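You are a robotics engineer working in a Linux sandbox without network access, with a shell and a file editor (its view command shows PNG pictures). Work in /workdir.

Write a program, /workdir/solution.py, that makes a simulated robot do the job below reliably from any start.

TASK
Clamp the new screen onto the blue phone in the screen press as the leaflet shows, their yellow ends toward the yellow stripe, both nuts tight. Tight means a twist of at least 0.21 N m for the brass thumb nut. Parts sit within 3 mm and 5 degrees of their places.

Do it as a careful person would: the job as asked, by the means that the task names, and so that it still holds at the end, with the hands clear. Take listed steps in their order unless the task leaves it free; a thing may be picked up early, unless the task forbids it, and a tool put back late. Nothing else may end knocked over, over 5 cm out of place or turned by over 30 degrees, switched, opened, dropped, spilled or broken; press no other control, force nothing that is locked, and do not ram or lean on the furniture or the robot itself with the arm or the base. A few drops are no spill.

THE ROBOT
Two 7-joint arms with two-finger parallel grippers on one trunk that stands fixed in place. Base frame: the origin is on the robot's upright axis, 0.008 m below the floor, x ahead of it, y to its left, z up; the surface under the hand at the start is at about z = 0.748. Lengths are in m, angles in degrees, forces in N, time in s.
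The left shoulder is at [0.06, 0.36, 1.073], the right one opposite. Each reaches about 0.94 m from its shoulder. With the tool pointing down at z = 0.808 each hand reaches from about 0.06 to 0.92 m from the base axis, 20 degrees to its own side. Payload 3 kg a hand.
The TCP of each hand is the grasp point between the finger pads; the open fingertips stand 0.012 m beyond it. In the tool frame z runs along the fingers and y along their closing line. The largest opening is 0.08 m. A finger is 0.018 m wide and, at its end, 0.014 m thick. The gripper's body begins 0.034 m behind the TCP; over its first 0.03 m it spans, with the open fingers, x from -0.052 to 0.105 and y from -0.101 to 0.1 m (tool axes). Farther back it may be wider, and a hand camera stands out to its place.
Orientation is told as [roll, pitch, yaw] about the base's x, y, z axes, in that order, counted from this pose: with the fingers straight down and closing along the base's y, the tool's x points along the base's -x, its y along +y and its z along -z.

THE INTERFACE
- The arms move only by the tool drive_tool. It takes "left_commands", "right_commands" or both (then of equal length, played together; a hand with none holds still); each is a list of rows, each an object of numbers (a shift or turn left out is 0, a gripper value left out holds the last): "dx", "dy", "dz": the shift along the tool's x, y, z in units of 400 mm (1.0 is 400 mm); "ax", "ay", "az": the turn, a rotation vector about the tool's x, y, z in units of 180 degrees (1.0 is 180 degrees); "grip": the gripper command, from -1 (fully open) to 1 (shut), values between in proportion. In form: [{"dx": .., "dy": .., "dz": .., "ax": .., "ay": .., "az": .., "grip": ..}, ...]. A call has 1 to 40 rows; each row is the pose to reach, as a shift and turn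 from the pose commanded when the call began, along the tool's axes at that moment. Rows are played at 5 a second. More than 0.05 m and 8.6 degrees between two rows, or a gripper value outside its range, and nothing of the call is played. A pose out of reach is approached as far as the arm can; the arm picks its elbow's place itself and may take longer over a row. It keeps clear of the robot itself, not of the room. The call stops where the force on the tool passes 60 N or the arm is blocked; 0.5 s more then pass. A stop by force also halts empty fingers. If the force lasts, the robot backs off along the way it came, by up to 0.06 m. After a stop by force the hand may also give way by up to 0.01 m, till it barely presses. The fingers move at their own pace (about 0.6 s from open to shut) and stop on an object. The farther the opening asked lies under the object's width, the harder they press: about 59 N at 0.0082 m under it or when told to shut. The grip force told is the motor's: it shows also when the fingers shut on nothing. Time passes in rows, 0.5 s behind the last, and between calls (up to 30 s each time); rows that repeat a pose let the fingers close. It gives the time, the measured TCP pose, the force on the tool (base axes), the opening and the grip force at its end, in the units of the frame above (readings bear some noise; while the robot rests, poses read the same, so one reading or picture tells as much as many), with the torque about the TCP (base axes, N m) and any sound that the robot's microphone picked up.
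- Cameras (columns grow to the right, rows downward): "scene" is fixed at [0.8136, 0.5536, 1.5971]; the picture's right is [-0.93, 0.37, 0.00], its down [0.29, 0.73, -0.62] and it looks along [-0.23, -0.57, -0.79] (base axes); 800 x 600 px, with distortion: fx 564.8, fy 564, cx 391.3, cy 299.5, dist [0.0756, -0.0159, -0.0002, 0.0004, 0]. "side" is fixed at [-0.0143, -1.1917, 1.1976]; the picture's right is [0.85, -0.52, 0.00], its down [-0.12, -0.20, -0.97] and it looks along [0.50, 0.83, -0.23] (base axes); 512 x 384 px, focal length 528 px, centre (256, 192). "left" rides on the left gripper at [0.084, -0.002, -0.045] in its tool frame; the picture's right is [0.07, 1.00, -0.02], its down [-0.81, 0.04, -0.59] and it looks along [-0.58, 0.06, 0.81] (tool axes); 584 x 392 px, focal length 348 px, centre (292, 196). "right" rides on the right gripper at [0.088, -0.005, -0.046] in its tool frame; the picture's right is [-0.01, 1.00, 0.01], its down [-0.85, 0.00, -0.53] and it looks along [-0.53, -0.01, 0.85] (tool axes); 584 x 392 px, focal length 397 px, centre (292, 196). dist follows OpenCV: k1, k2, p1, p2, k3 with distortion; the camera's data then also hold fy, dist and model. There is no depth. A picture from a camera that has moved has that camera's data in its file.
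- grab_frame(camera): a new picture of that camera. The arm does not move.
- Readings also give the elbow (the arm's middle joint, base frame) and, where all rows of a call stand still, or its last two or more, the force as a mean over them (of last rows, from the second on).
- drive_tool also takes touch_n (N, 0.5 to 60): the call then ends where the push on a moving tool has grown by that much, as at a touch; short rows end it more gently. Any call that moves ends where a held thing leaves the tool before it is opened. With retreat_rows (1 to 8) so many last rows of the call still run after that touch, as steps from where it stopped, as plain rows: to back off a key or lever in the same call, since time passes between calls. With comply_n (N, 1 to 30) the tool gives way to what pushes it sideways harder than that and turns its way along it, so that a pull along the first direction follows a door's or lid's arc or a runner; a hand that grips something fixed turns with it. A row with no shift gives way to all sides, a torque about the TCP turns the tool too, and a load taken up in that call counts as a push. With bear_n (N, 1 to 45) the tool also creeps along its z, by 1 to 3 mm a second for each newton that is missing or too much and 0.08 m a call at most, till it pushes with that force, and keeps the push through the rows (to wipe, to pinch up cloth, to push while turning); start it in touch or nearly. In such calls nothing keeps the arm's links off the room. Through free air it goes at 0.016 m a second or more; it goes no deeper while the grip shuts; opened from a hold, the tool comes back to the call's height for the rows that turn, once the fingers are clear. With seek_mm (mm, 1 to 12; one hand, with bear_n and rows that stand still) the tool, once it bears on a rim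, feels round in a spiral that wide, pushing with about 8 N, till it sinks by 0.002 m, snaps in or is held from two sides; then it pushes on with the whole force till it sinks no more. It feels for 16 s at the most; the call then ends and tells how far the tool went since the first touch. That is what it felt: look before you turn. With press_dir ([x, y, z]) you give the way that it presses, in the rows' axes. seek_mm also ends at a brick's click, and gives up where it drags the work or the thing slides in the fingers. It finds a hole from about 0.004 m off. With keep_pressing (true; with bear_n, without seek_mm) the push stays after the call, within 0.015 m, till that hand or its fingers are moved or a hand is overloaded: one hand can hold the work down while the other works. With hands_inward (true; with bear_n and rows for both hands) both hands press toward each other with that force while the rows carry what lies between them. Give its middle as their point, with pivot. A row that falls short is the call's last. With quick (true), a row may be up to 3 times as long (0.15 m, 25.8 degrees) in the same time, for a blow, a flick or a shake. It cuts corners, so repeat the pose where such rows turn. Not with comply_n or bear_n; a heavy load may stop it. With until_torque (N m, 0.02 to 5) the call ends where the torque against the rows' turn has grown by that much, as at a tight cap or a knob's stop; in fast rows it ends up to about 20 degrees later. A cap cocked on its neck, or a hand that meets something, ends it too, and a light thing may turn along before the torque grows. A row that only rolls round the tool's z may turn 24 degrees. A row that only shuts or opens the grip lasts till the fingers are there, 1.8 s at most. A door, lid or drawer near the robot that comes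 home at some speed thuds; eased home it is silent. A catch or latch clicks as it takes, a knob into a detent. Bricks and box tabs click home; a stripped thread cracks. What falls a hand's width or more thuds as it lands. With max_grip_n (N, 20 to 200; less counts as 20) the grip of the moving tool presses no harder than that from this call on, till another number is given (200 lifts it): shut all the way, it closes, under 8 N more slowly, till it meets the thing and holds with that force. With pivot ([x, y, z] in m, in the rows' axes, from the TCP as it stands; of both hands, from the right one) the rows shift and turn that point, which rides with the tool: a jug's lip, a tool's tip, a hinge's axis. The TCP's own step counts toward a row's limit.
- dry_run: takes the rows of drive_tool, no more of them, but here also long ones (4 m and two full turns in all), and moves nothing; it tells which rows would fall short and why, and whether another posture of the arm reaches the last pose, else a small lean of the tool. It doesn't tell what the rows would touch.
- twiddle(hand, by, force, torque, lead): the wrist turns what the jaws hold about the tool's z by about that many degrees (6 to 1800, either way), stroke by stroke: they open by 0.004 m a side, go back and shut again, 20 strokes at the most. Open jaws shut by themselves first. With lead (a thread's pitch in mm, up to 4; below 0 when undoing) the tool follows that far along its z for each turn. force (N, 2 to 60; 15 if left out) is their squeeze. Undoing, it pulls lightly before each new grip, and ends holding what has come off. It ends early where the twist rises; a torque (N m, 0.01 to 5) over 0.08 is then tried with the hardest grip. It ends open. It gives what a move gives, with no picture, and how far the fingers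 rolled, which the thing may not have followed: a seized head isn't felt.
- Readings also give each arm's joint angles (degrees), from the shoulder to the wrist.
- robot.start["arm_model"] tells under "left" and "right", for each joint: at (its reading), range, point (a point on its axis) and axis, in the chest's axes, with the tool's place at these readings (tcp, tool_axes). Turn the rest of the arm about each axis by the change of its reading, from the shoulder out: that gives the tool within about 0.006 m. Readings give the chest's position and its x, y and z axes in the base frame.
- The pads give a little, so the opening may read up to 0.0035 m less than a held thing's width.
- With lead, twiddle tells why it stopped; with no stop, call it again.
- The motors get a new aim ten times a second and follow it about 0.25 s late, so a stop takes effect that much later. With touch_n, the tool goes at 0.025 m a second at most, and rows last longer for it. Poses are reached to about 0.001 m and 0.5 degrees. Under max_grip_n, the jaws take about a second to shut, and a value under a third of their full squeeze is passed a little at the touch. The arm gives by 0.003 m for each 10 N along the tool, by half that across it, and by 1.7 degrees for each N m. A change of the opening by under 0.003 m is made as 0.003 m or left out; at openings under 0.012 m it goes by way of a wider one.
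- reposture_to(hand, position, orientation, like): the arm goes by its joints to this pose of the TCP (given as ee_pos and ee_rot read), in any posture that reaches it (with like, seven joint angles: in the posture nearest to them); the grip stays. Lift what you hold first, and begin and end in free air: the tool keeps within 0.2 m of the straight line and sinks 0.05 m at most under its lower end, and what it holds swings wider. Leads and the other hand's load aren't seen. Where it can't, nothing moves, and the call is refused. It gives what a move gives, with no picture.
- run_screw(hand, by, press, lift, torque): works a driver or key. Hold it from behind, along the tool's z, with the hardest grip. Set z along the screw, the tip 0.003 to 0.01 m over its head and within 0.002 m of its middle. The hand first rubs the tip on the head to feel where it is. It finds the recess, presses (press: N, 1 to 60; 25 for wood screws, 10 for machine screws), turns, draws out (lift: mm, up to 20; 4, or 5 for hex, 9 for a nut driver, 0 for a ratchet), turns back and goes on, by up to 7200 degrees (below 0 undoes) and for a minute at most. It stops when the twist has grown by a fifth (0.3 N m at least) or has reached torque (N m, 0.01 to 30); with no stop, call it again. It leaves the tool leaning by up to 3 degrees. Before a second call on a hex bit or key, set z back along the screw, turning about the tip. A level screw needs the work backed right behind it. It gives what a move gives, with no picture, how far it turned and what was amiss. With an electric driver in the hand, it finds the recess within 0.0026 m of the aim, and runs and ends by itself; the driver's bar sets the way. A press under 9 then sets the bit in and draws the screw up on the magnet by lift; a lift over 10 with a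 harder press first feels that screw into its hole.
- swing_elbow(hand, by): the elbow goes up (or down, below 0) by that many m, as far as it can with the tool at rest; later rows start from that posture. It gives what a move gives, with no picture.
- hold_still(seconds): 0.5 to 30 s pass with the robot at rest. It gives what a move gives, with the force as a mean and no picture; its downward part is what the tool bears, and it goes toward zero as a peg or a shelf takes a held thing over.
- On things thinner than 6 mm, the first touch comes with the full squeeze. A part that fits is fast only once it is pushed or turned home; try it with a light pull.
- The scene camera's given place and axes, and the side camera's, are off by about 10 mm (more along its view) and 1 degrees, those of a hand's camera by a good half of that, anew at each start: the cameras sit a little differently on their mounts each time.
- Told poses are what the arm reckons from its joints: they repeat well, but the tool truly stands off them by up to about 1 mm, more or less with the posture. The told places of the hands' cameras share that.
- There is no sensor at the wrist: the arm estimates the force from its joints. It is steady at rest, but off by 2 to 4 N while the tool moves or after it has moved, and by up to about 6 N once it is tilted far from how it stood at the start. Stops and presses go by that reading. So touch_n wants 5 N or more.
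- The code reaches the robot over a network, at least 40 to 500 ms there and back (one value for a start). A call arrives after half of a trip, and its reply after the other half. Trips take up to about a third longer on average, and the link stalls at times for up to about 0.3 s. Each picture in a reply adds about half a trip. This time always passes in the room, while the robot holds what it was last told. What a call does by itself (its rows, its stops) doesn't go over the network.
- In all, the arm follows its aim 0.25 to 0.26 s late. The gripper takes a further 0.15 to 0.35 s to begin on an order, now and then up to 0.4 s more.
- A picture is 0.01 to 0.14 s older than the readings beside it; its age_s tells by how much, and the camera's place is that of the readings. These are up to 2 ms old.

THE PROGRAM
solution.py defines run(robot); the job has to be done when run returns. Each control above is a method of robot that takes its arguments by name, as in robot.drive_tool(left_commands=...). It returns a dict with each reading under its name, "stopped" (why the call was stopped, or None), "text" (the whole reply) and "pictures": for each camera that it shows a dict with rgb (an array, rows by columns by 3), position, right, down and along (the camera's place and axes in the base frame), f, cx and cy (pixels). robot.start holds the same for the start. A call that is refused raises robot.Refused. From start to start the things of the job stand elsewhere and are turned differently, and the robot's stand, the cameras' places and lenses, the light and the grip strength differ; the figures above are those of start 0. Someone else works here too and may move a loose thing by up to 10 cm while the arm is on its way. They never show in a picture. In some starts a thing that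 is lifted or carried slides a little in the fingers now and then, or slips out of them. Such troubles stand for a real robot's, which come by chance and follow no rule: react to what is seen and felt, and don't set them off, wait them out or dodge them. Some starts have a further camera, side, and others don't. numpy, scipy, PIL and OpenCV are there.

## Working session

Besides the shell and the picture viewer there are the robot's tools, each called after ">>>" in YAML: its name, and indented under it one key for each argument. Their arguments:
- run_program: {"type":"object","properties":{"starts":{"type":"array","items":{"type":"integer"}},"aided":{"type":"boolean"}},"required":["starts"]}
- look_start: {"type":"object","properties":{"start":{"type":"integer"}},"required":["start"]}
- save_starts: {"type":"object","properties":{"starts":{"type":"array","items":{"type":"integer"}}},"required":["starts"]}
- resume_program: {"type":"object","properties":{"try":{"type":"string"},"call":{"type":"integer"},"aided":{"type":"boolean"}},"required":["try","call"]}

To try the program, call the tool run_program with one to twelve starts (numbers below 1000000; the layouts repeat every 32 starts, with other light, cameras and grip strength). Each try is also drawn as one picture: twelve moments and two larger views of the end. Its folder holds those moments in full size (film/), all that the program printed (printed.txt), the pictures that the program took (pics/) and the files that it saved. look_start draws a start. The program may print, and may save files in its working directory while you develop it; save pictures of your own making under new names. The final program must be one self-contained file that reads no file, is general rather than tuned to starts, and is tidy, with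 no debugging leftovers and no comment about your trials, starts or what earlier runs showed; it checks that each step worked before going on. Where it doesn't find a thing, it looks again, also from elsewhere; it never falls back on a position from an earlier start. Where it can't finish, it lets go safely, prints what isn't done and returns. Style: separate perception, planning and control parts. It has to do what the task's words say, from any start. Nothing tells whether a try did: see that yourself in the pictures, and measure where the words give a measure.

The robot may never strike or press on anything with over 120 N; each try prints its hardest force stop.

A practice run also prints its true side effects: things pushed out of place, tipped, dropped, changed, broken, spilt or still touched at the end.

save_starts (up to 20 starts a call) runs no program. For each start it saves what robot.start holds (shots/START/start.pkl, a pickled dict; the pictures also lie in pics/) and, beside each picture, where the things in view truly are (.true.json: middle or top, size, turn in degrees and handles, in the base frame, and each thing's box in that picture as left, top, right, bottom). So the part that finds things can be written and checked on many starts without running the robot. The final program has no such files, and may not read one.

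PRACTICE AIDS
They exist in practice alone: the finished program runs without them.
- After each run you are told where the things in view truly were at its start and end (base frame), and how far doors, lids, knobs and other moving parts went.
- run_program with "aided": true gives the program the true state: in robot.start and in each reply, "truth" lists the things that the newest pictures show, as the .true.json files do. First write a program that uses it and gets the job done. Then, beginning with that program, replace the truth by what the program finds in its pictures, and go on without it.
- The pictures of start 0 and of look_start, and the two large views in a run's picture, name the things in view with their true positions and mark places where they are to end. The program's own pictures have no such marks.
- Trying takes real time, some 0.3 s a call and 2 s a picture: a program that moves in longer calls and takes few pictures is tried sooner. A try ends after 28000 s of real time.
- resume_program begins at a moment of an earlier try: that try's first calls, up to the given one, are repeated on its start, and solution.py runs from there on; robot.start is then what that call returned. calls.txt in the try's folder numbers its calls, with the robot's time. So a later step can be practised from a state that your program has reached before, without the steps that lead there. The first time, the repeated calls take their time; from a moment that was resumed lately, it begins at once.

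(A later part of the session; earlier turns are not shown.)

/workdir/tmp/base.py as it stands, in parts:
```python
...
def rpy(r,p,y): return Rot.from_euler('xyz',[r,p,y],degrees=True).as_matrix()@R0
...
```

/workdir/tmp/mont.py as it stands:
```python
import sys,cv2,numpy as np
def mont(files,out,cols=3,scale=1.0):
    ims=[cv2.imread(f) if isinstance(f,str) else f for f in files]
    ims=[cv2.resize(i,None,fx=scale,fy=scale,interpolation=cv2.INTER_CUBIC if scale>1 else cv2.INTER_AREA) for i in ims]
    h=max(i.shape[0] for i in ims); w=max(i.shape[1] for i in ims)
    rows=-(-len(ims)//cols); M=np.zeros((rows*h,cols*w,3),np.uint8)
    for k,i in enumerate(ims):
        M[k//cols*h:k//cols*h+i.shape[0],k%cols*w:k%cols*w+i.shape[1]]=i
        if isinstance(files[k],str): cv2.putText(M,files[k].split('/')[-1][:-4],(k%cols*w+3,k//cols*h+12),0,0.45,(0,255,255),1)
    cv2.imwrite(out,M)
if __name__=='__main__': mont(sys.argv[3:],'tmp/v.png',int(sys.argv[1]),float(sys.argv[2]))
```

View /workdir/tmp/v.png

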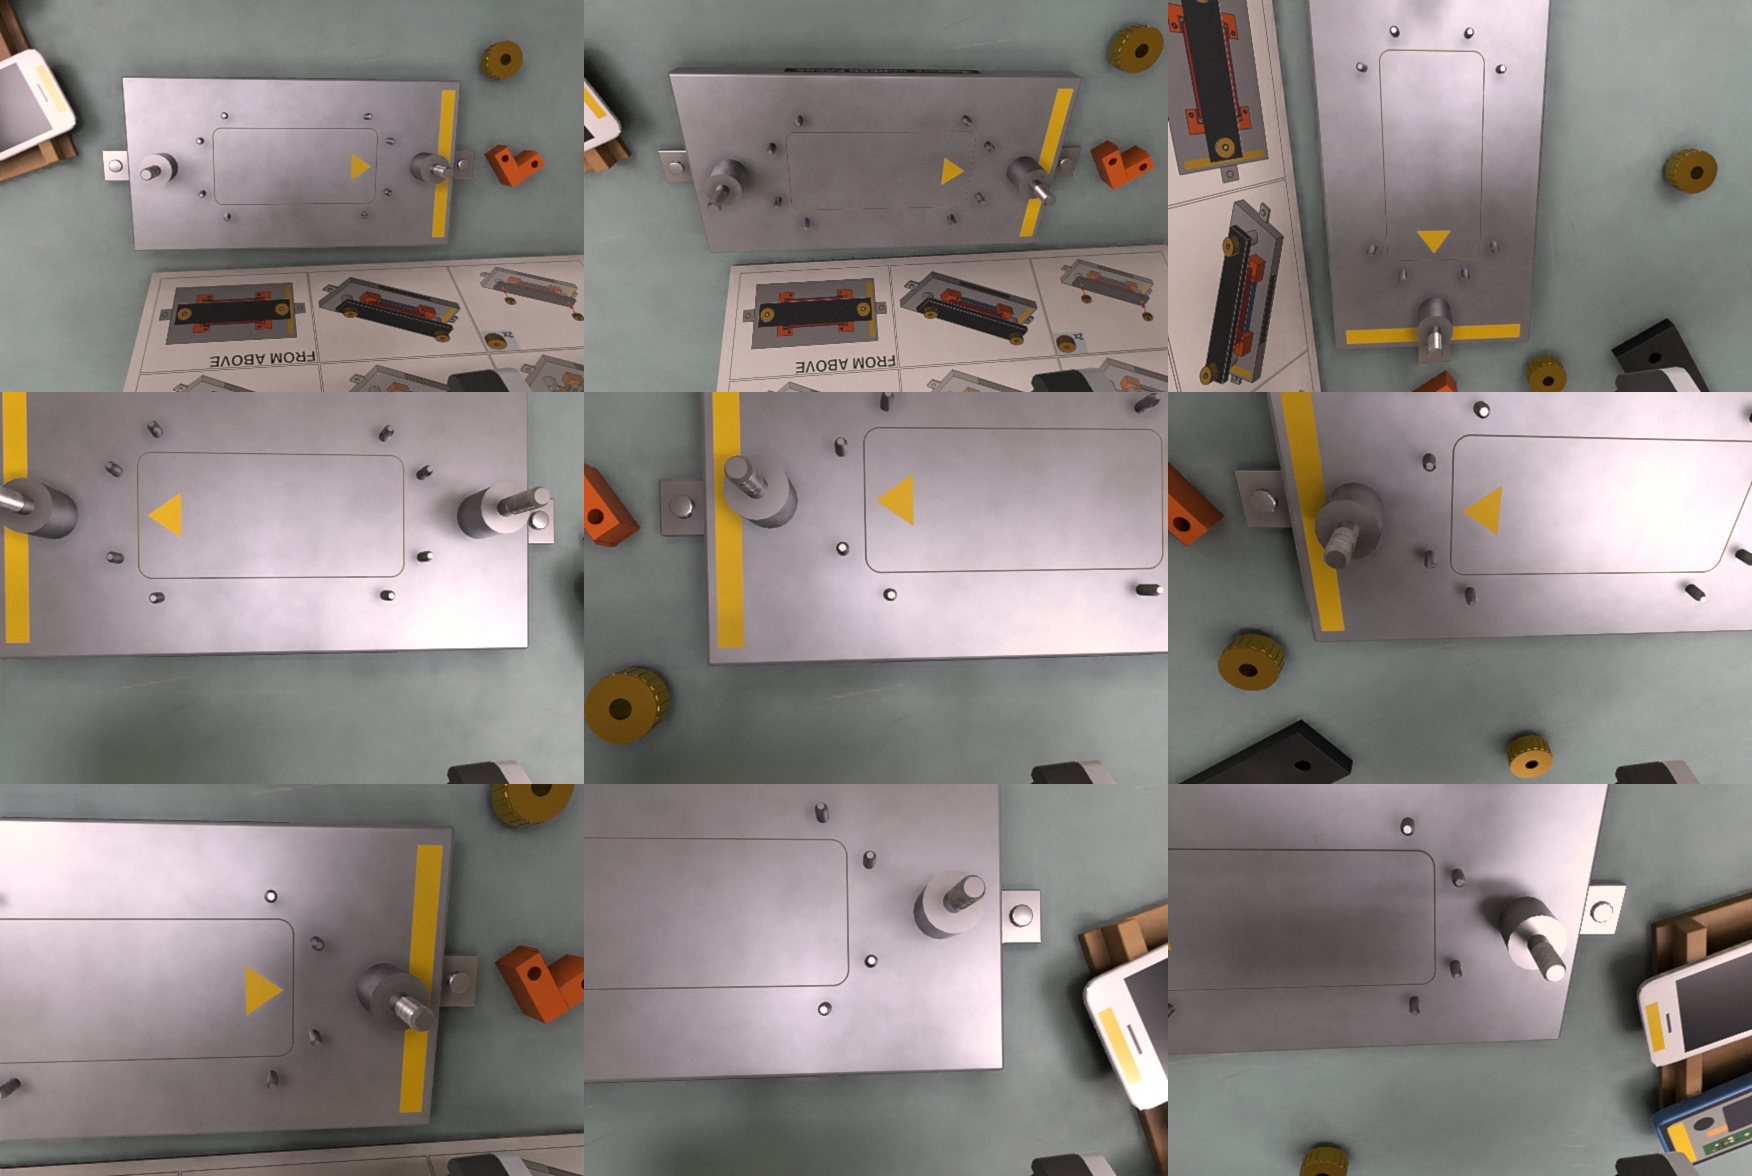

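View /workdir/tmp/v2.png

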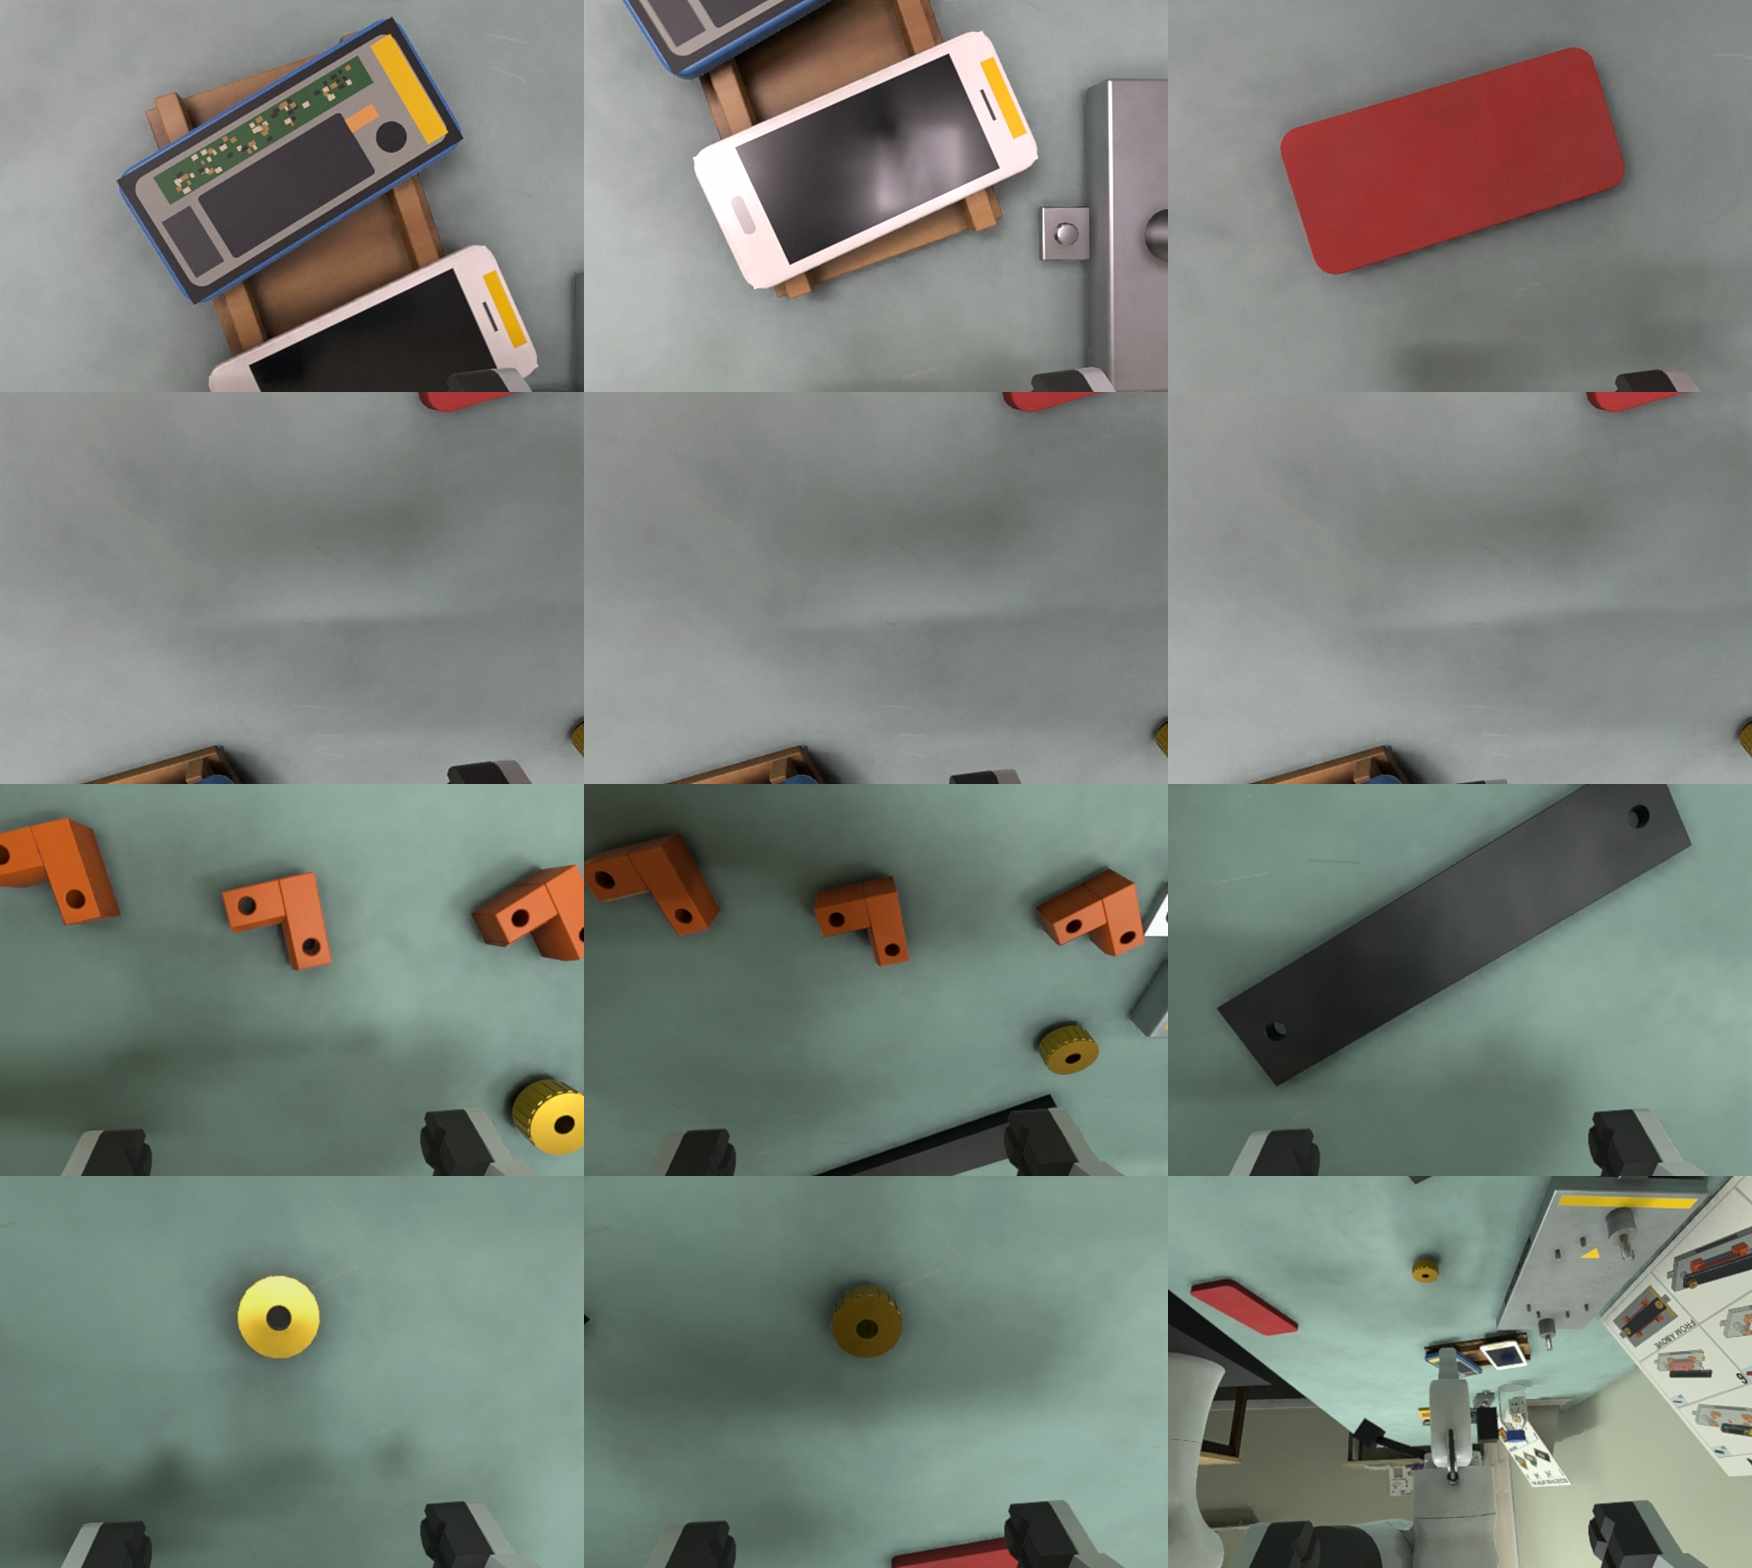

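```bash
cd /workdir; mkdir -p data; cp runs/006_start21/views.pkl data/v21.pkl; cat > tmp/geo.py <<'E'
import pickle,sys,numpy as np,cv2
from scipy.spatial.transform import Rotation as Rot
from scipy.optimize import least_squares
from scipy.ndimage import map_coordinates, gaussian_filter1d
sys.path.insert(0,'tmp')
from mont import mont
np.set_printoptions(precision=3,suppress=True,linewidth=200)
def se3(v):
    T=np.eye(4); T[:3,:3]=Rot.from_rotvec(v[3:6]).as_matrix(); T[:3,3]=v[:3]; return T
def log(T): return np.r_[T[:3,3],Rot.from_matrix(T[:3,:3]).as_rotvec()]
def camT(c):
    T=np.eye(4); T[:3,:3]=Rot.from_matrix(np.array([c['right'],c['down'],c['along']]).T).as_matrix(); T[:3,3]=c['position']; return T
inv=np.linalg.inv
def ap(T,P): return P@T[:3,:3].T+T[:3,3]
def proj(c,Tco,P):
    Q=ap(Tco,P); return Q[...,:2]/Q[...,2:]*c['f']+[c['cx']-.5,c['cy']-.5]
def rect(c,Tco,xr,yr,z,res):
    X,Y=np.meshgrid(np.arange(*xr,res),np.arange(yr[1],yr[0],-res)); uv=proj(c,Tco,np.stack([X,Y,X*0+z],-1)).astype('f4')
    return cv2.remap(c['rgb'],uv[...,0],uv[...,1],cv2.INTER_CUBIC)[...,::-1].copy()
def search(img,uv,n,r,ridge=False):
    t=np.arange(-r-2,r+2.01,.25); q=uv[:,None]+n[:,None]*t[None,:,None]
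    p=map_coordinates(img,[q[...,1],q[...,0]],order=1,mode='nearest')
    g=gaussian_filter1d(p,3.5,axis=1,order=2)*16 if ridge else -gaussian_filter1d(p,3,axis=1,order=1)*4
    g=g[:,8:-8]; t=t[8:-8]; k=g[:,1:-1].argmax(1)+1; i=np.arange(len(k)); a,b,c=g[i,k-1],g[i,k],g[i,k+1]
    d=t[k]+.25*np.clip(.5*(a-c)/(a-2*b+c-1e-9),-1,1)
    ok=(b>=a)&(b>=c)&(uv>4).all(1)&(uv<[580,388]).all(1)
    return uv+n*d[:,None],b*ok
def segs(poly,n):
    poly=np.array(poly,float); A=poly;B=np.roll(poly,-1,0)
    P=np.vstack([a+(b-a)*np.linspace(.15,.85,k)[:,None] for a,b,k in zip(A,B,n)]); D=np.vstack([np.tile((b-a)/np.linalg.norm(b-a),(k,1)) for a,b,k in zip(A,B,n)])
    return np.c_[P,np.zeros(len(P))],np.c_[D,np.zeros(len(P))]
def model(m):
    L,W,s0,s1,sw,t0,t1,tw=m
    a=segs([(-L,-W),(L,-W),(L,W),(-L,W)],(30,15,30,15)); b=segs([(s0,-sw),(s1,-sw),(s1,sw),(s0,sw)],(4,30,4,30)); c=segs([(t0,-tw),(t1,0),(t0,tw)],(8,8,8))
    return np.vstack([a[0],b[0],c[0]]),np.vstack([a[1],b[1],c[1]]),np.arange(90+68+24)<90
def meas(c,Tco,m,r):
    P,D,rid=model(m); uv=proj(c,Tco,P); t=proj(c,Tco,P+D*1e-4)-uv; t/=np.linalg.norm(t,axis=1)[:,None]; n=np.c_[-t[:,1],t[:,0]]
    f=c['rgb'].astype('f4'); y=(f[...,0]+f[...,1])/2-f[...,2]
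    q,s=search(y,uv,n,r); q2,s2=search(f.mean(2),uv,n,r,True)
    q[rid]=q2[rid]; ok=np.where(rid,s2>3,s>15)
    return q,n,ok
def initpress(c,z):
    f=c['rgb'].astype('f4'); y=((f[...,0]+f[...,1])/2-f[...,2])/f.max(2).clip(30)
    n,l,st,ce=cv2.connectedComponentsWithStats(((y>.5)&(f[...,1]>.6*f[...,0])).astype('u1')); T=camT(c); out=[]
    for k in range(1,n):
        if st[k,4]<60: continue
        vv,uu=np.nonzero(l==k); d=np.c_[(uu+.5-c['cx'])/c['f'],(vv+.5-c['cy'])/c['f'],np.ones(len(uu))]@T[:3,:3].T
        P=T[:3,3]+d*((z-T[2,3])/d[:,2:]); out.append((cv2.minAreaRect((P[:,:2]*1000).astype('f4')),P.mean(0)))
    return out
E
cat > tmp/g1.py <<'E'
from geo import *
V=[c for c in pickle.load(open('data/v21.pkl','rb')) if c['tag']=='press']
for o in initpress(V[0],.748): print(o)
W=se3([.69,-.12,.748,0,0,np.radians(88)])
im=rect(V[0],inv(camT(V[0]))@W,(-.17,.17),(-.09,.09),0,.00025); cv2.imwrite('tmp/v.png',im)
E
python3 tmp/g1.py
```

```text
(((639.82080078125, 53.67365646362305), (33.04018783569336, 26.992279052734375), 87.16829681396484), array([0.64 , 0.054, 0.748]))
(((689.289794921875, 7.836479187011719), (9.750066757202148, 55.16911315917969), 86.11918640136719), array([0.688, 0.008, 0.748]))
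(((717.7979125976562, -64.78987121582031), (13.421133041381836, 17.363664627075195), 88.0120620727539), array([ 0.718, -0.067,  0.748]))
(((759.062744140625, 3.1446480751037598), (9.867502212524414, 49.15523910522461), 86.37454223632812), array([0.76 , 0.003, 0.748]))
(((891.1145629882812, 58.82671356201172), (15.543262481689453, 8.134115219116211), 83.67922973632812), array([0.892, 0.059, 0.748]))
```

View /workdir/tmp/v.png

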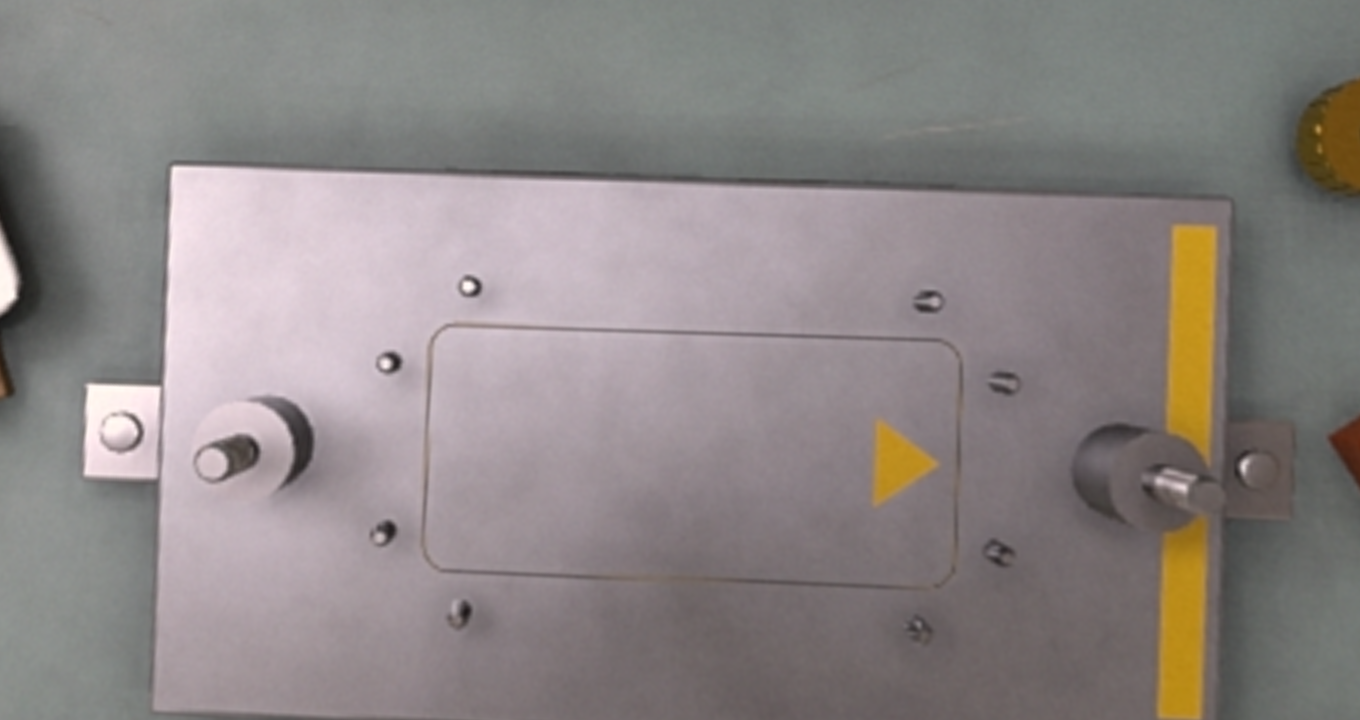

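```bash
cd /workdir; cat > tmp/g2.py <<'E'
from geo import *
V=[c for c in pickle.load(open('data/v21.pkl','rb')) if c['tag']=='press']
W0=se3([.69,-.12,.748,0,0,np.radians(88)])@se3([.0033,-.0237,0,0,0,np.radians(-1.8)])
m=np.array([66.6,31,118,129,62,45.7,61.7,11])/1000
x=np.r_[np.zeros(12),m]
def poses(x): return [inv(camT(c)@se3(x[:6]))@W0@se3(x[6:12]) for c in V]
for use,r,fm in ((3,8,0),(7,10,0),(9,10,0),(11,10,0),(23,8,0),(23,5,1),(23,3,1),(23,3,1)):
    M=[meas(c,T,x[12:],r) for c,T in zip(V,poses(x))]
    def res(x):
        P=model(x[12:])[0]
        return np.concatenate([((proj(c,T,P)-q)*n).sum(1)[ok] for c,T,(q,n,ok) in list(zip(V,poses(x),M))[:use]]+[x[:6]*100,x[9:11]*1000,(x[12:]-m)*(1 if fm else 1e4)])
    s=least_squares(res,x,loss='cauchy',f_scale=r/4,x_scale=1e-3); x=s.x; print(use,len(s.fun),np.median(abs(s.fun)),x*1000)
out=[]
Ts=poses(x)
for it in range(3):
  MM=[]
  for i,(c,T) in enumerate(zip(V,poses(x))):
    T1=Ts[i]
    for r in (3,2):
        q,n,ok=meas(c,T1,x[12:],r); P=model(x[12:])[0]
        s=least_squares(lambda d:np.r_[((proj(c,T@se3(np.r_[d,0,0,0]),P)-q)*n).sum(1)[ok],d*100],np.zeros(3),loss='cauchy',f_scale=.3,x_scale=1e-3); T1=T@se3(np.r_[s.x,0,0,0])
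    Ts[i]=T1
    if it==2: print(i,ok.sum(),round(np.median(abs(s.fun)),3),W0[:3,:3]@s.x*1000,c['reading']['right_ee_rot'],c['reading']['right_joint angles'])
pickle.dump((x,W0,Ts),open('data/fit21.pkl','wb'))
E
python3 tmp/g2.py
```

```text
3 475 0.11349202716891262 [  0.954  -9.779  -3.755   0.898  -1.546   2.008   0.304  10.223   1.271  -0.003  -0.179  -4.066  66.539  30.965 118.303 128.993  61.877  45.711  61.702  11.01 ]
7 1061 0.164244499051662 [  2.113  -8.024  -2.97    2.746  -1.2     3.629   1.501   8.941   1.588  -0.026  -0.573  -4.878  66.453  30.912 118.321 129.001  61.731  45.735  61.699  11.021]
9 1380 0.13780956179399156 [  2.046  -8.055  -3.021   2.83   -0.958   5.492   1.57    8.977   1.603   0.131  -0.799  -6.651  66.45   30.917 118.354 129.008  61.697  45.731  61.699  11.016]
11 1701 0.16496005416264758 [  2.089  -7.372  -3.072   4.854  -0.58    3.843   1.685   8.945   1.891   0.25   -0.27   -5.034  66.411  30.897 118.297 128.972  61.579  45.727  61.693  11.009]
23 3105 0.1986841629614958 [  2.504  -7.412  -2.978   4.929  -1.731   0.909   1.699   8.89    1.589   1.312  -0.313  -2.027  66.446  30.925 118.39  129.069  61.54   45.758  61.711  11.038]
23 3098 0.19274264499191732 [  2.494  -7.408  -2.997   4.928  -1.685   0.883   1.693   8.892   1.603   1.394  -0.286  -1.983  66.446  30.922 118.407 129.09   61.518  45.773  61.713  11.061]
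23 3096 0.18583929725242426 [  2.464  -7.419  -3.041   4.843  -1.554   0.864   1.697   8.895   1.634   1.409  -0.259  -1.985  66.452  30.92  118.42  129.104  61.525  45.776  61.719  11.064]
23 3096 0.18575236124194028 [  2.464  -7.418  -3.041   4.843  -1.554   0.864   1.697   8.895   1.634   1.409  -0.259  -1.985  66.452  30.92  118.42  129.104  61.525  45.776  61.719  11.064]
0 165 0.08 [-0.206 -0.137 -0.234] [0.1, 19.8, 0.1] [13.2, 55.5, 6.9, 41.8, 0.4, 101.8, 18.0]
1 135 0.069 [ 0.141  0.192 -0.438] [0.0, 0.0, 0.0] [14.3, 23.4, 6.4, 103.5, -3.2, 53.4, 22.1]
2 154 0.094 [ 0.203 -0.17  -0.008] [20.1, 15.0, 0.0] [-0.3, 40.2, 11.1, 83.5, 16.1, 69.0, 4.2]
3 164 0.058 [-0.139 -0.12  -0.127] [-15.1, 10.1, 0.1] [24.2, 47.5, 1.9, 65.8, -10.8, 82.5, 27.2]
4 147 0.043 [0.118 0.073 0.03 ] [0.1, 15.1, -45.1] [13.5, 33.2, 1.2, 88.0, 13.5, 67.1, 53.4]
5 114 0.096 [ 0.106 -0.169 -0.137] [-0.1, 14.7, -80.3] [17.8, 24.0, -3.0, 103.1, 20.0, 53.3, 83.3]
6 155 0.047 [-0.116  0.077 -0.006] [0.2, 14.8, 45.3] [16.4, 48.6, 9.6, 64.2, -12.5, 81.9, -18.2]
7 158 0.065 [-0.215  0.219 -0.153] [-0.1, 15.0, 90.0] [15.6, 40.6, 14.6, 80.0, -24.5, 69.3, -52.1]
8 164 0.045 [-0.254 -0.045  0.155] [0.3, 15.2, 135.1] [8.3, 30.1, 21.6, 99.4, -32.4, 52.3, -88.1]
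9 169 0.039 [0.031 0.08  0.136] [-0.2, 15.2, -180.0] [-5.8, 25.8, 30.4, 115.1, -34.8, 32.3, -131.5]
10 152 0.052 [0.08  0.001 0.043] [0.3, 29.9, -179.7] [15.2, 24.7, 5.1, 123.4, -74.1, 12.2, -90.2]
11 170 0.042 [-0.057  0.078  0.075] [-0.2, 29.7, 179.5] [20.4, 32.4, 7.2, 115.1, -72.8, 17.0, -86.0]
12 162 0.04 [0.403 0.034 0.365] [-0.3, -0.1, -179.7] [1.5, 44.2, 31.7, 91.2, -27.1, 52.4, -137.7]
13 123 0.035 [-0.009  0.147 -0.167] [-0.2, 10.5, 89.8] [22.2, 48.9, 11.4, 73.6, -19.7, 64.7, -50.2]
14 152 0.065 [ 0.191  0.111 -0.197] [0.2, 0.0, -0.1] [24.9, 40.2, 0.2, 88.7, 0.0, 50.9, 25.1]
15 152 0.039 [ 0.046 -0.279 -0.173] [0.1, 18.2, 0.0] [20.9, 73.7, 3.0, 30.3, 3.9, 92.9, 21.8]
16 138 0.04 [-0.186 -0.104 -0.255] [-2.2, 27.6, 82.9] [36.9, 76.5, -1.3, 24.7, -20.1, 96.5, -46.2]
17 69 0.023 [-0.014 -0.017 -0.053] [0.0, 30.1, 179.9] [17.6, 27.2, -6.7, 123.6, -90.3, 3.2, -78.0]
18 70 0.059 [ 0.249 -0.136  0.298] [-0.1, -0.4, 179.7] [-11.1, 35.4, 30.0, 105.1, -23.4, 46.1, -148.8]
19 97 0.121 [-0.163 -0.083  0.082] [-0.3, 10.2, 89.8] [11.4, 37.1, 9.5, 94.6, -19.4, 53.5, -58.4]
20 98 0.137 [ 0.313  0.006 -0.071] [0.0, 0.4, -0.1] [15.4, 32.8, -1.6, 101.7, 1.4, 45.9, 13.1]
21 99 0.055 [ 0.038  0.038 -0.049] [0.2, 19.7, 0.3] [12.0, 57.4, 0.2, 59.8, 4.0, 82.1, 10.5]
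22 71 0.072 [-0.111  0.045 -0.223] [0.0, 30.2, 90.3] [24.7, 47.2, 3.9, 78.3, -31.0, 72.5, -48.3]
```

```bash
cd /workdir; cat > tmp/g3.py <<'E'
from geo import *
from scipy.optimize import minimize
V=[c for c in pickle.load(open('data/v21.pkl','rb')) if c['tag']=='press']
x,W0,Ts=pickle.load(open('data/fit21.pkl','rb')); print((W0@se3(x[6:12]))[:3,3]*1000)
G=[]
for c in V:
    g=cv2.GaussianBlur(c['rgb'].astype('f4').mean(2),(0,0),.7); G.append((cv2.Sobel(g,-1,1,0)/8,cv2.Sobel(g,-1,0,1)/8))
a=np.linspace(0,2*np.pi,48,endpoint=False)
def score(p):
    P=np.c_[p[0]+p[3]*np.cos(a),p[1]+p[3]*np.sin(a),a*0+p[2]]/1000; s=0
    for c,T,(gx,gy) in zip(V,Ts,G):
        uv=proj(c,T,P); t=np.roll(uv,1,0)-np.roll(uv,-1,0); t/=np.linalg.norm(t,axis=1)[:,None]
        s+=np.sqrt(abs(map_coordinates(gx,uv.T[::-1],order=1)*t[:,1]-map_coordinates(gy,uv.T[::-1],order=1)*t[:,0])).mean()
    return -s
def best(p0,zs,rs):
    o=[minimize(score,[*p0,z,r],method='Nelder-Mead',options=dict(initial_simplex=np.array([*p0,z,r])+np.vstack([np.zeros(4),np.diag([.7,.7,1.5,.3])]),xatol=.02,fatol=.01)) for z in zs for r in rs]
    o.sort(key=lambda r:r.fun); return [(r.x.round(2).tolist(),round(r.fun,1)) for r in o[:3]]
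for sx in (1,-1):
    print('boss',best((sx*107,0),(22,27),(11.5,))); print('stud',best((sx*107,0),(44,48,52),(3.3,4.2)))
    for sy in (1,-1): print('pin',best((sx*76,sy*21),(7,10),(1.5,))[:2],best((sx*57,sy*40),(7,10),(1.5,))[:2])
ims=[]
for i,P in ((12,(76,21,4)),(14,(57,40,4)),(18,(-76,21,4)),(17,(-57,40,4)),(15,(57,40,4)),(20,(-57,-40,4))):
    u=proj(V[i],Ts[i],np.array(P)/1000); ims.append(cv2.resize(cv2.getRectSubPix(V[i]['rgb'],(36,36),tuple(u))[...,::-1],(290,290),interpolation=cv2.INTER_CUBIC))
# side elevations in the plane through the axis, facing the camera
for i,P,h in ((12,(57,-40),16),(14,(76,-21),16),(20,(-76,-21),16),(14,(107,0),64),(18,(-107,0),64),(20,(-107,0),64)):
    cp=inv(Ts[i])[:3,3]*1000; d=cp[:2]-P; d/=np.linalg.norm(d); A,Z=np.meshgrid(np.linspace(-h/2,h/2,290),np.linspace(h*.875,-h*.125,290))
    uv=proj(V[i],Ts[i],np.stack([P[0]-d[1]*A,P[1]+d[0]*A,Z],-1)/1000).astype('f4'); ims.append(cv2.remap(V[i]['rgb'],uv[...,0],uv[...,1],cv2.INTER_CUBIC)[...,::-1])
mont(ims,'tmp/v.png',6)
E
python3 tmp/g3.py
```

```text
[ 705.038 -115.246  749.634]
boss [([106.63, -0.09, 22.66, 11.76], np.float64(-36.9)), ([106.64, -0.11, 22.66, 11.77], np.float64(-36.9))]
stud [([106.72, -0.06, 44.64, 4.27], np.float64(-36.3)), ([106.73, -0.06, 44.64, 4.28], np.float64(-36.3)), ([106.73, -0.05, 44.64, 4.28], np.float64(-36.3))]
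pin [([76.05, 20.99, 9.96, 1.21], np.float64(-57.5)), ([76.04, 21.0, 9.96, 1.21], np.float64(-57.5))] [([56.69, 40.39, 9.73, 1.19], np.float64(-71.9)), ([56.7, 40.38, 9.72, 1.18], np.float64(-71.9))]
pin [([76.09, -21.16, 9.91, 1.1], np.float64(-56.3)), ([76.1, -21.16, 9.88, 1.09], np.float64(-56.3))] [([57.27, -38.97, -0.03, 1.2], np.float64(-63.1)), ([56.7, -40.52, 10.04, 1.15], np.float64(-58.7))]
boss [([-106.35, -0.05, 22.68, 11.79], np.float64(-53.5)), ([-106.35, -0.05, 22.69, 11.78], np.float64(-53.5))]
stud [([-106.34, -0.03, 46.29, 3.15], np.float64(-70.1)), ([-106.35, -0.03, 46.28, 3.15], np.float64(-70.1)), ([-106.35, -0.03, 46.28, 3.16], np.float64(-70.1))]
pin [([-75.81, 21.0, 9.74, 1.17], np.float64(-88.1)), ([-75.81, 21.0, 9.75, 1.18], np.float64(-88.1))] [([-56.41, 40.35, 10.01, 1.18], np.float64(-101.8)), ([-56.42, 40.35, 10.01, 1.18], np.float64(-101.8))]
pin [([-75.77, -21.1, 10.05, 1.14], np.float64(-73.7)), ([-75.76, -21.11, 10.09, 1.15], np.float64(-73.7))] [([-56.4, -40.5, 9.91, 1.09], np.float64(-70.0)), ([-56.38, -40.57, 9.51, 1.06], np.float64(-69.7))]
```

View /workdir/tmp/v.png

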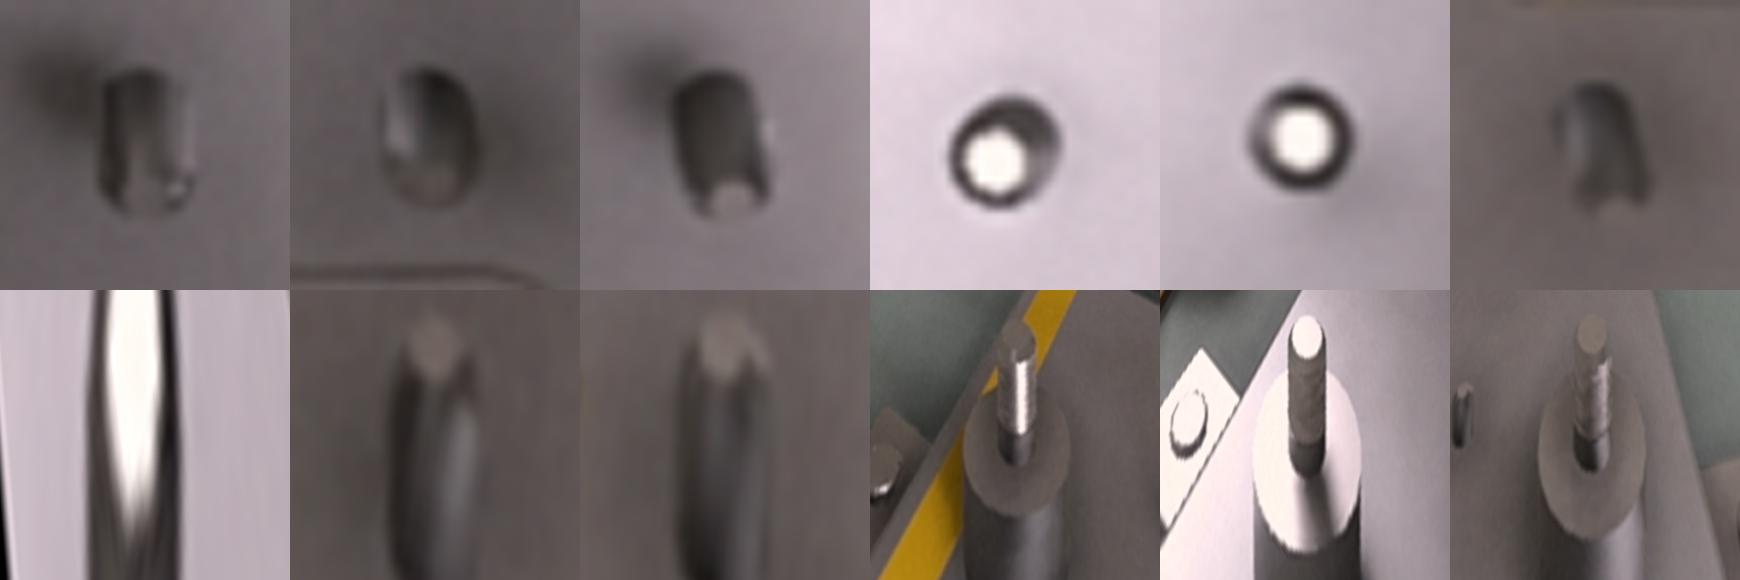

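```bash
cd /workdir; cat > tmp/g4.py <<'E'
from geo import *
A=pickle.load(open('data/v21.pkl','rb'))
x,W0,Ts=pickle.load(open('data/fit21.pkl','rb'))
def R(i,p,yaw,hx,hy,res,cal):
    W=se3([*p,0,0,np.radians(yaw)]); return rect(A[i],inv(camT(A[i])@se3(cal))@W,(-hx,hx),(-hy,hy),0,res)
a=R(24,(.563,-.381,.7593),-63,.075,.04,.0002,x[:6]); b=R(27,(.654,-.352,.7543),-70,.075,.04,.0002,x[:6])
c=cv2.resize(A[39]['rgb'][70:200,200:360,::-1],None,fx=3,fy=3,interpolation=cv2.INTER_CUBIC)
d=cv2.resize(A[39]['rgb'][10:160,0:140,::-1],None,fx=2.6,fy=2.6,interpolation=cv2.INTER_CUBIC)
e=cv2.resize(A[37]['rgb'][70:200,190:400,::-1],None,fx=3,fy=3,interpolation=cv2.INTER_CUBIC)
r2=np.hstack([c,d,e]); r2=np.pad(r2,((0,0),(0,1500-r2.shape[1]),(0,0)))
r3=np.hstack([cv2.resize(A[i]['rgb'][150:392,170:420,::-1][::-1,::-1],None,fx=2,fy=2,interpolation=cv2.INTER_CUBIC) for i in (52,53,54)])
cv2.imwrite('tmp/v.png',np.vstack([np.hstack([a,b])[:,:1500],r2,r3]))
E
python3 tmp/g4.py
```

```text
(no output)
```

View /workdir/tmp/v.png

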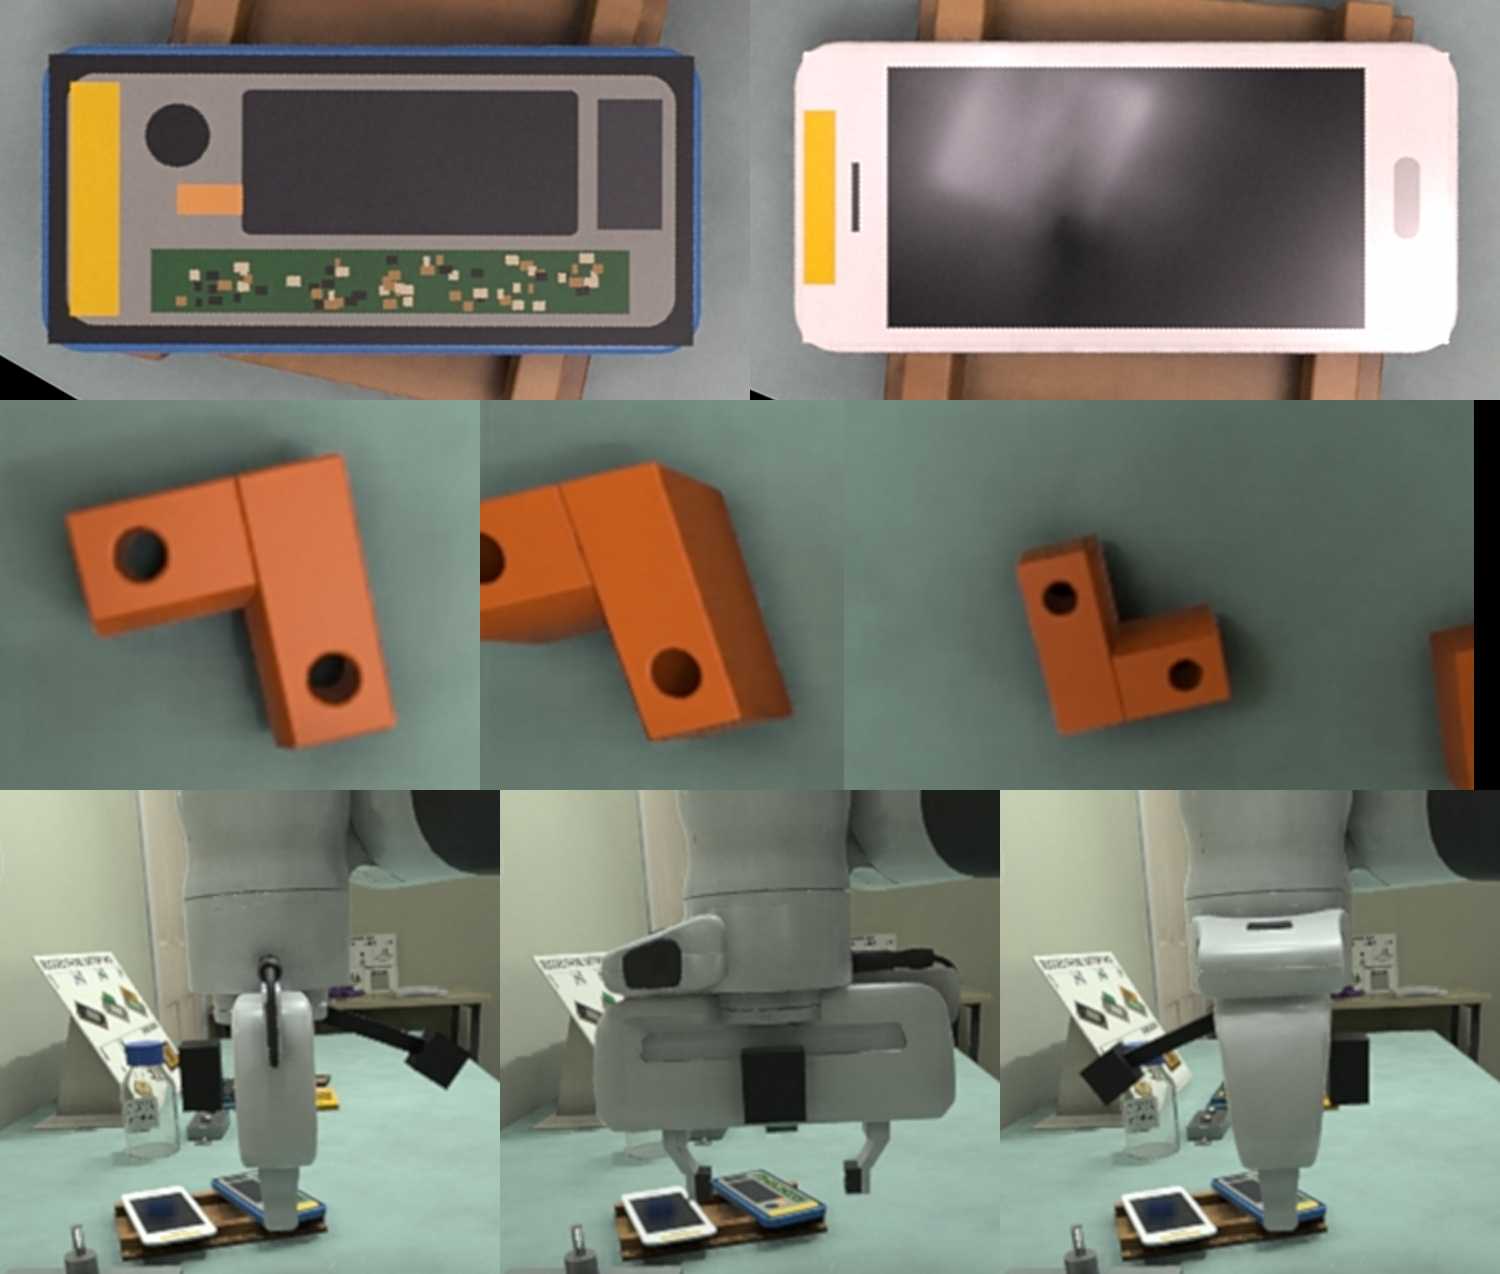

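```bash
cd /workdir; cat > tmp/g5.py <<'E'
from geo import *
from base import rpy
A=pickle.load(open('data/v21.pkl','rb'))
def hull_edges(c,T,pieces):
    H=[];out=[]
    for p in pieces:
        uv=proj(c,T,p).astype('f4'); H.append((cv2.convexHull(uv,returnPoints=False)[:,0],uv))
    for k,(h,uv) in enumerate(H):
        for a,b in zip(h,np.roll(h,-1)):
            L=np.linalg.norm(uv[b]-uv[a])
            if L<.5: continue
            m=max(1,int(L/3)); t=(uv[b]-uv[a])/L; n=np.array([t[1],-t[0]]); n*=np.sign(n@(uv[a]-uv.mean(0)))
            for w in (np.arange(m)+.5)/m:
                q=uv[a]*(1-w)+uv[b]*w
                if any(cv2.pointPolygonTest(u2[h2],tuple(map(float,q+n*2)),False)>=0 for j,(h2,u2) in enumerate(H) if j!=k): continue
                out.append((sum(len(p) for p in pieces[:k])+a,sum(len(p) for p in pieces[:k])+b,w,*q,*n))
    return np.array(out)
an=np.linspace(0,2*np.pi,24,endpoint=False)
def circ(x,y,z,r): return np.c_[x+r*np.cos(an),y+r*np.sin(an),an*0+z]
def stop(m):
    a,w,h,cw,ch,hx,hy,hr=m
    p=np.array([(x,y,z) for x in (-a,a) for y,z in ((a,0),(a,h),(a-w+cw,h),(a-w,h-ch),(a-w,0))])
    return [p,p[:,[1,0,2]]],[circ(hx,hy,h,hr),circ(hy,hx,h,hr)]
def bar(m):
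    a,b,h,hx,hr=m
    return [np.array([(x,y,z) for x in (-a,a) for y in (-b,b) for z in (0,h)])],[circ(hx,0,h,hr),circ(-hx,0,h,hr)]
def nut(m):
    r,h,hr=m
    return [np.vstack([circ(0,0,0,r),circ(0,0,h,r)])],[circ(0,0,h,hr)]
def pad(m):
    a,b,h,r=m
    return [np.vstack([circ(x*(a-r),y*(b-r),z,r) for x in(1,-1) for y in (1,-1) for z in (0,h)])],[]
def run(objs,cal,w):
  x=np.r_[cal,.7325,np.concatenate([np.r_[o[2],np.array(o[3])/1000] for o in objs])]; x0=x.copy()
  def un(x):
    k=7
    for f,idx,p,m,ch in objs:
        P,Hs=f(x[k+3:k+3+len(m)]); W=se3([x[k],x[k+1],x[6],0,0,x[k+2]]); k+=3+len(m)
        for i in idx:
            T=inv(camT(A[i])@se3(x[:6]))@W
            yield A[i],T,P,ch
            for h in Hs: yield A[i],T,[h],(-.6,-.3,-.1)
  for r in (20,14,10,6,4,3,2,2):
    M=[]
    for c,T,P,ch in un(x):
        e=hull_edges(c,T,P); q,s=search(c['rgb'].astype('f4')@np.float32(ch),e[:,3:5],e[:,5:7],r); ok=(s>2)&(r<8 or len(P[0])!=24); M.append((e[ok],q[ok]))
    def res(x):
        o=[]
        for (c,T,P,ch),(e,q) in zip(un(x),M):
            P=np.vstack(P); Q=P[e[:,0].astype(int)]*(1-e[:,2:3])+P[e[:,1].astype(int)]*e[:,2:3]; o.append(((proj(c,T,Q)-q)*e[:,5:7]).sum(1))
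        return np.concatenate(o+[(x-x0)*np.r_[[w]*6,[30]*(len(x)-6)]])
    s=least_squares(res,x,loss='cauchy',f_scale=r/5,x_scale=1e-3,max_nfev=15); x=s.x
  print(np.median(abs(s.fun)),x[:7]*1000); k=7
  for o in objs: print(o[0].__name__,x[k:k+3],x[k+3:k+3+len(o[3])]*1000, x[k+3:k+3+len(o[3])]*1000/1.07); k+=3+len(o[3])
  return x
xl=run([(stop,range(37,42),(.717,.178,np.radians(-79)),(17,15,17,3,6,-9.5,10,3.3),(1,-1,0)),(bar,range(42,47),(.493,.148,np.radians(-62)),(124,25.5,10.7,106.5,5.3),(0,-1,0)),(nut,range(47,52),(.528,-.095,0),(15,16,4.4),(1,0,-1))],np.zeros(6),30)
x,W0,Ts=pickle.load(open('data/fit21.pkl','rb'))
run([(pad,range(29,32),(.286,-.179,np.radians(103)),(65,30,10.7,8),(1,-1,0))],x[:6],1e5)
ims=[]
for i,ax in ((52,0),(53,1),(54,0)):
    rd=A[i]['reading']; W=np.eye(4); W[:3,:3]=rpy(*rd['right_ee_rot']); W[:3,3]=rd['right_ee_pos']
    X,Z=np.meshgrid(np.arange(-.13,.13,.0005),np.arange(-.22,.03,.0005)); P=np.zeros(X.shape+(3,)); P[...,ax]=X; P[...,2]=Z
    uv=proj(A[i],inv(camT(A[i])@se3(xl[:6]))@W,P).astype('f4'); im=cv2.remap(A[i]['rgb'],uv[...,0],uv[...,1],cv2.INTER_CUBIC)[...,::-1].copy()
    im[::40,::4]=(0,0,255); im[::4,20::40]=(0,0,255); im[440]=(255,0,0); im[:,260]=(255,0,0); ims.append(im)
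mont(ims,'tmp/v.png')
E
python3 tmp/g5.py
```

```text
0.18795632032681375 [  4.935   0.467  -5.018   2.406  -1.311   2.459 732.659]
stop [ 0.717  0.178 -1.386] [16.538 14.973 16.504  2.322  3.979 -9.117 10.081  3.182] [15.456 13.993 15.424  2.17   3.719 -8.521  9.422  2.974]
bar [ 0.492  0.148 -1.076] [124.044  25.631   9.489 106.07    5.291] [115.929  23.954   8.868  99.131   4.944]
nut [ 0.528 -0.095  0.005] [14.698 15.583  4.462] [13.736 14.564  4.17 ]
0.0613122729493566 [  2.372  -7.548  -3.041   4.843  -1.554   0.864 742.244]
pad [ 0.286 -0.179  1.793] [65.19  29.875  0.378  8.527] [60.925 27.921  0.354  7.97 ]
```

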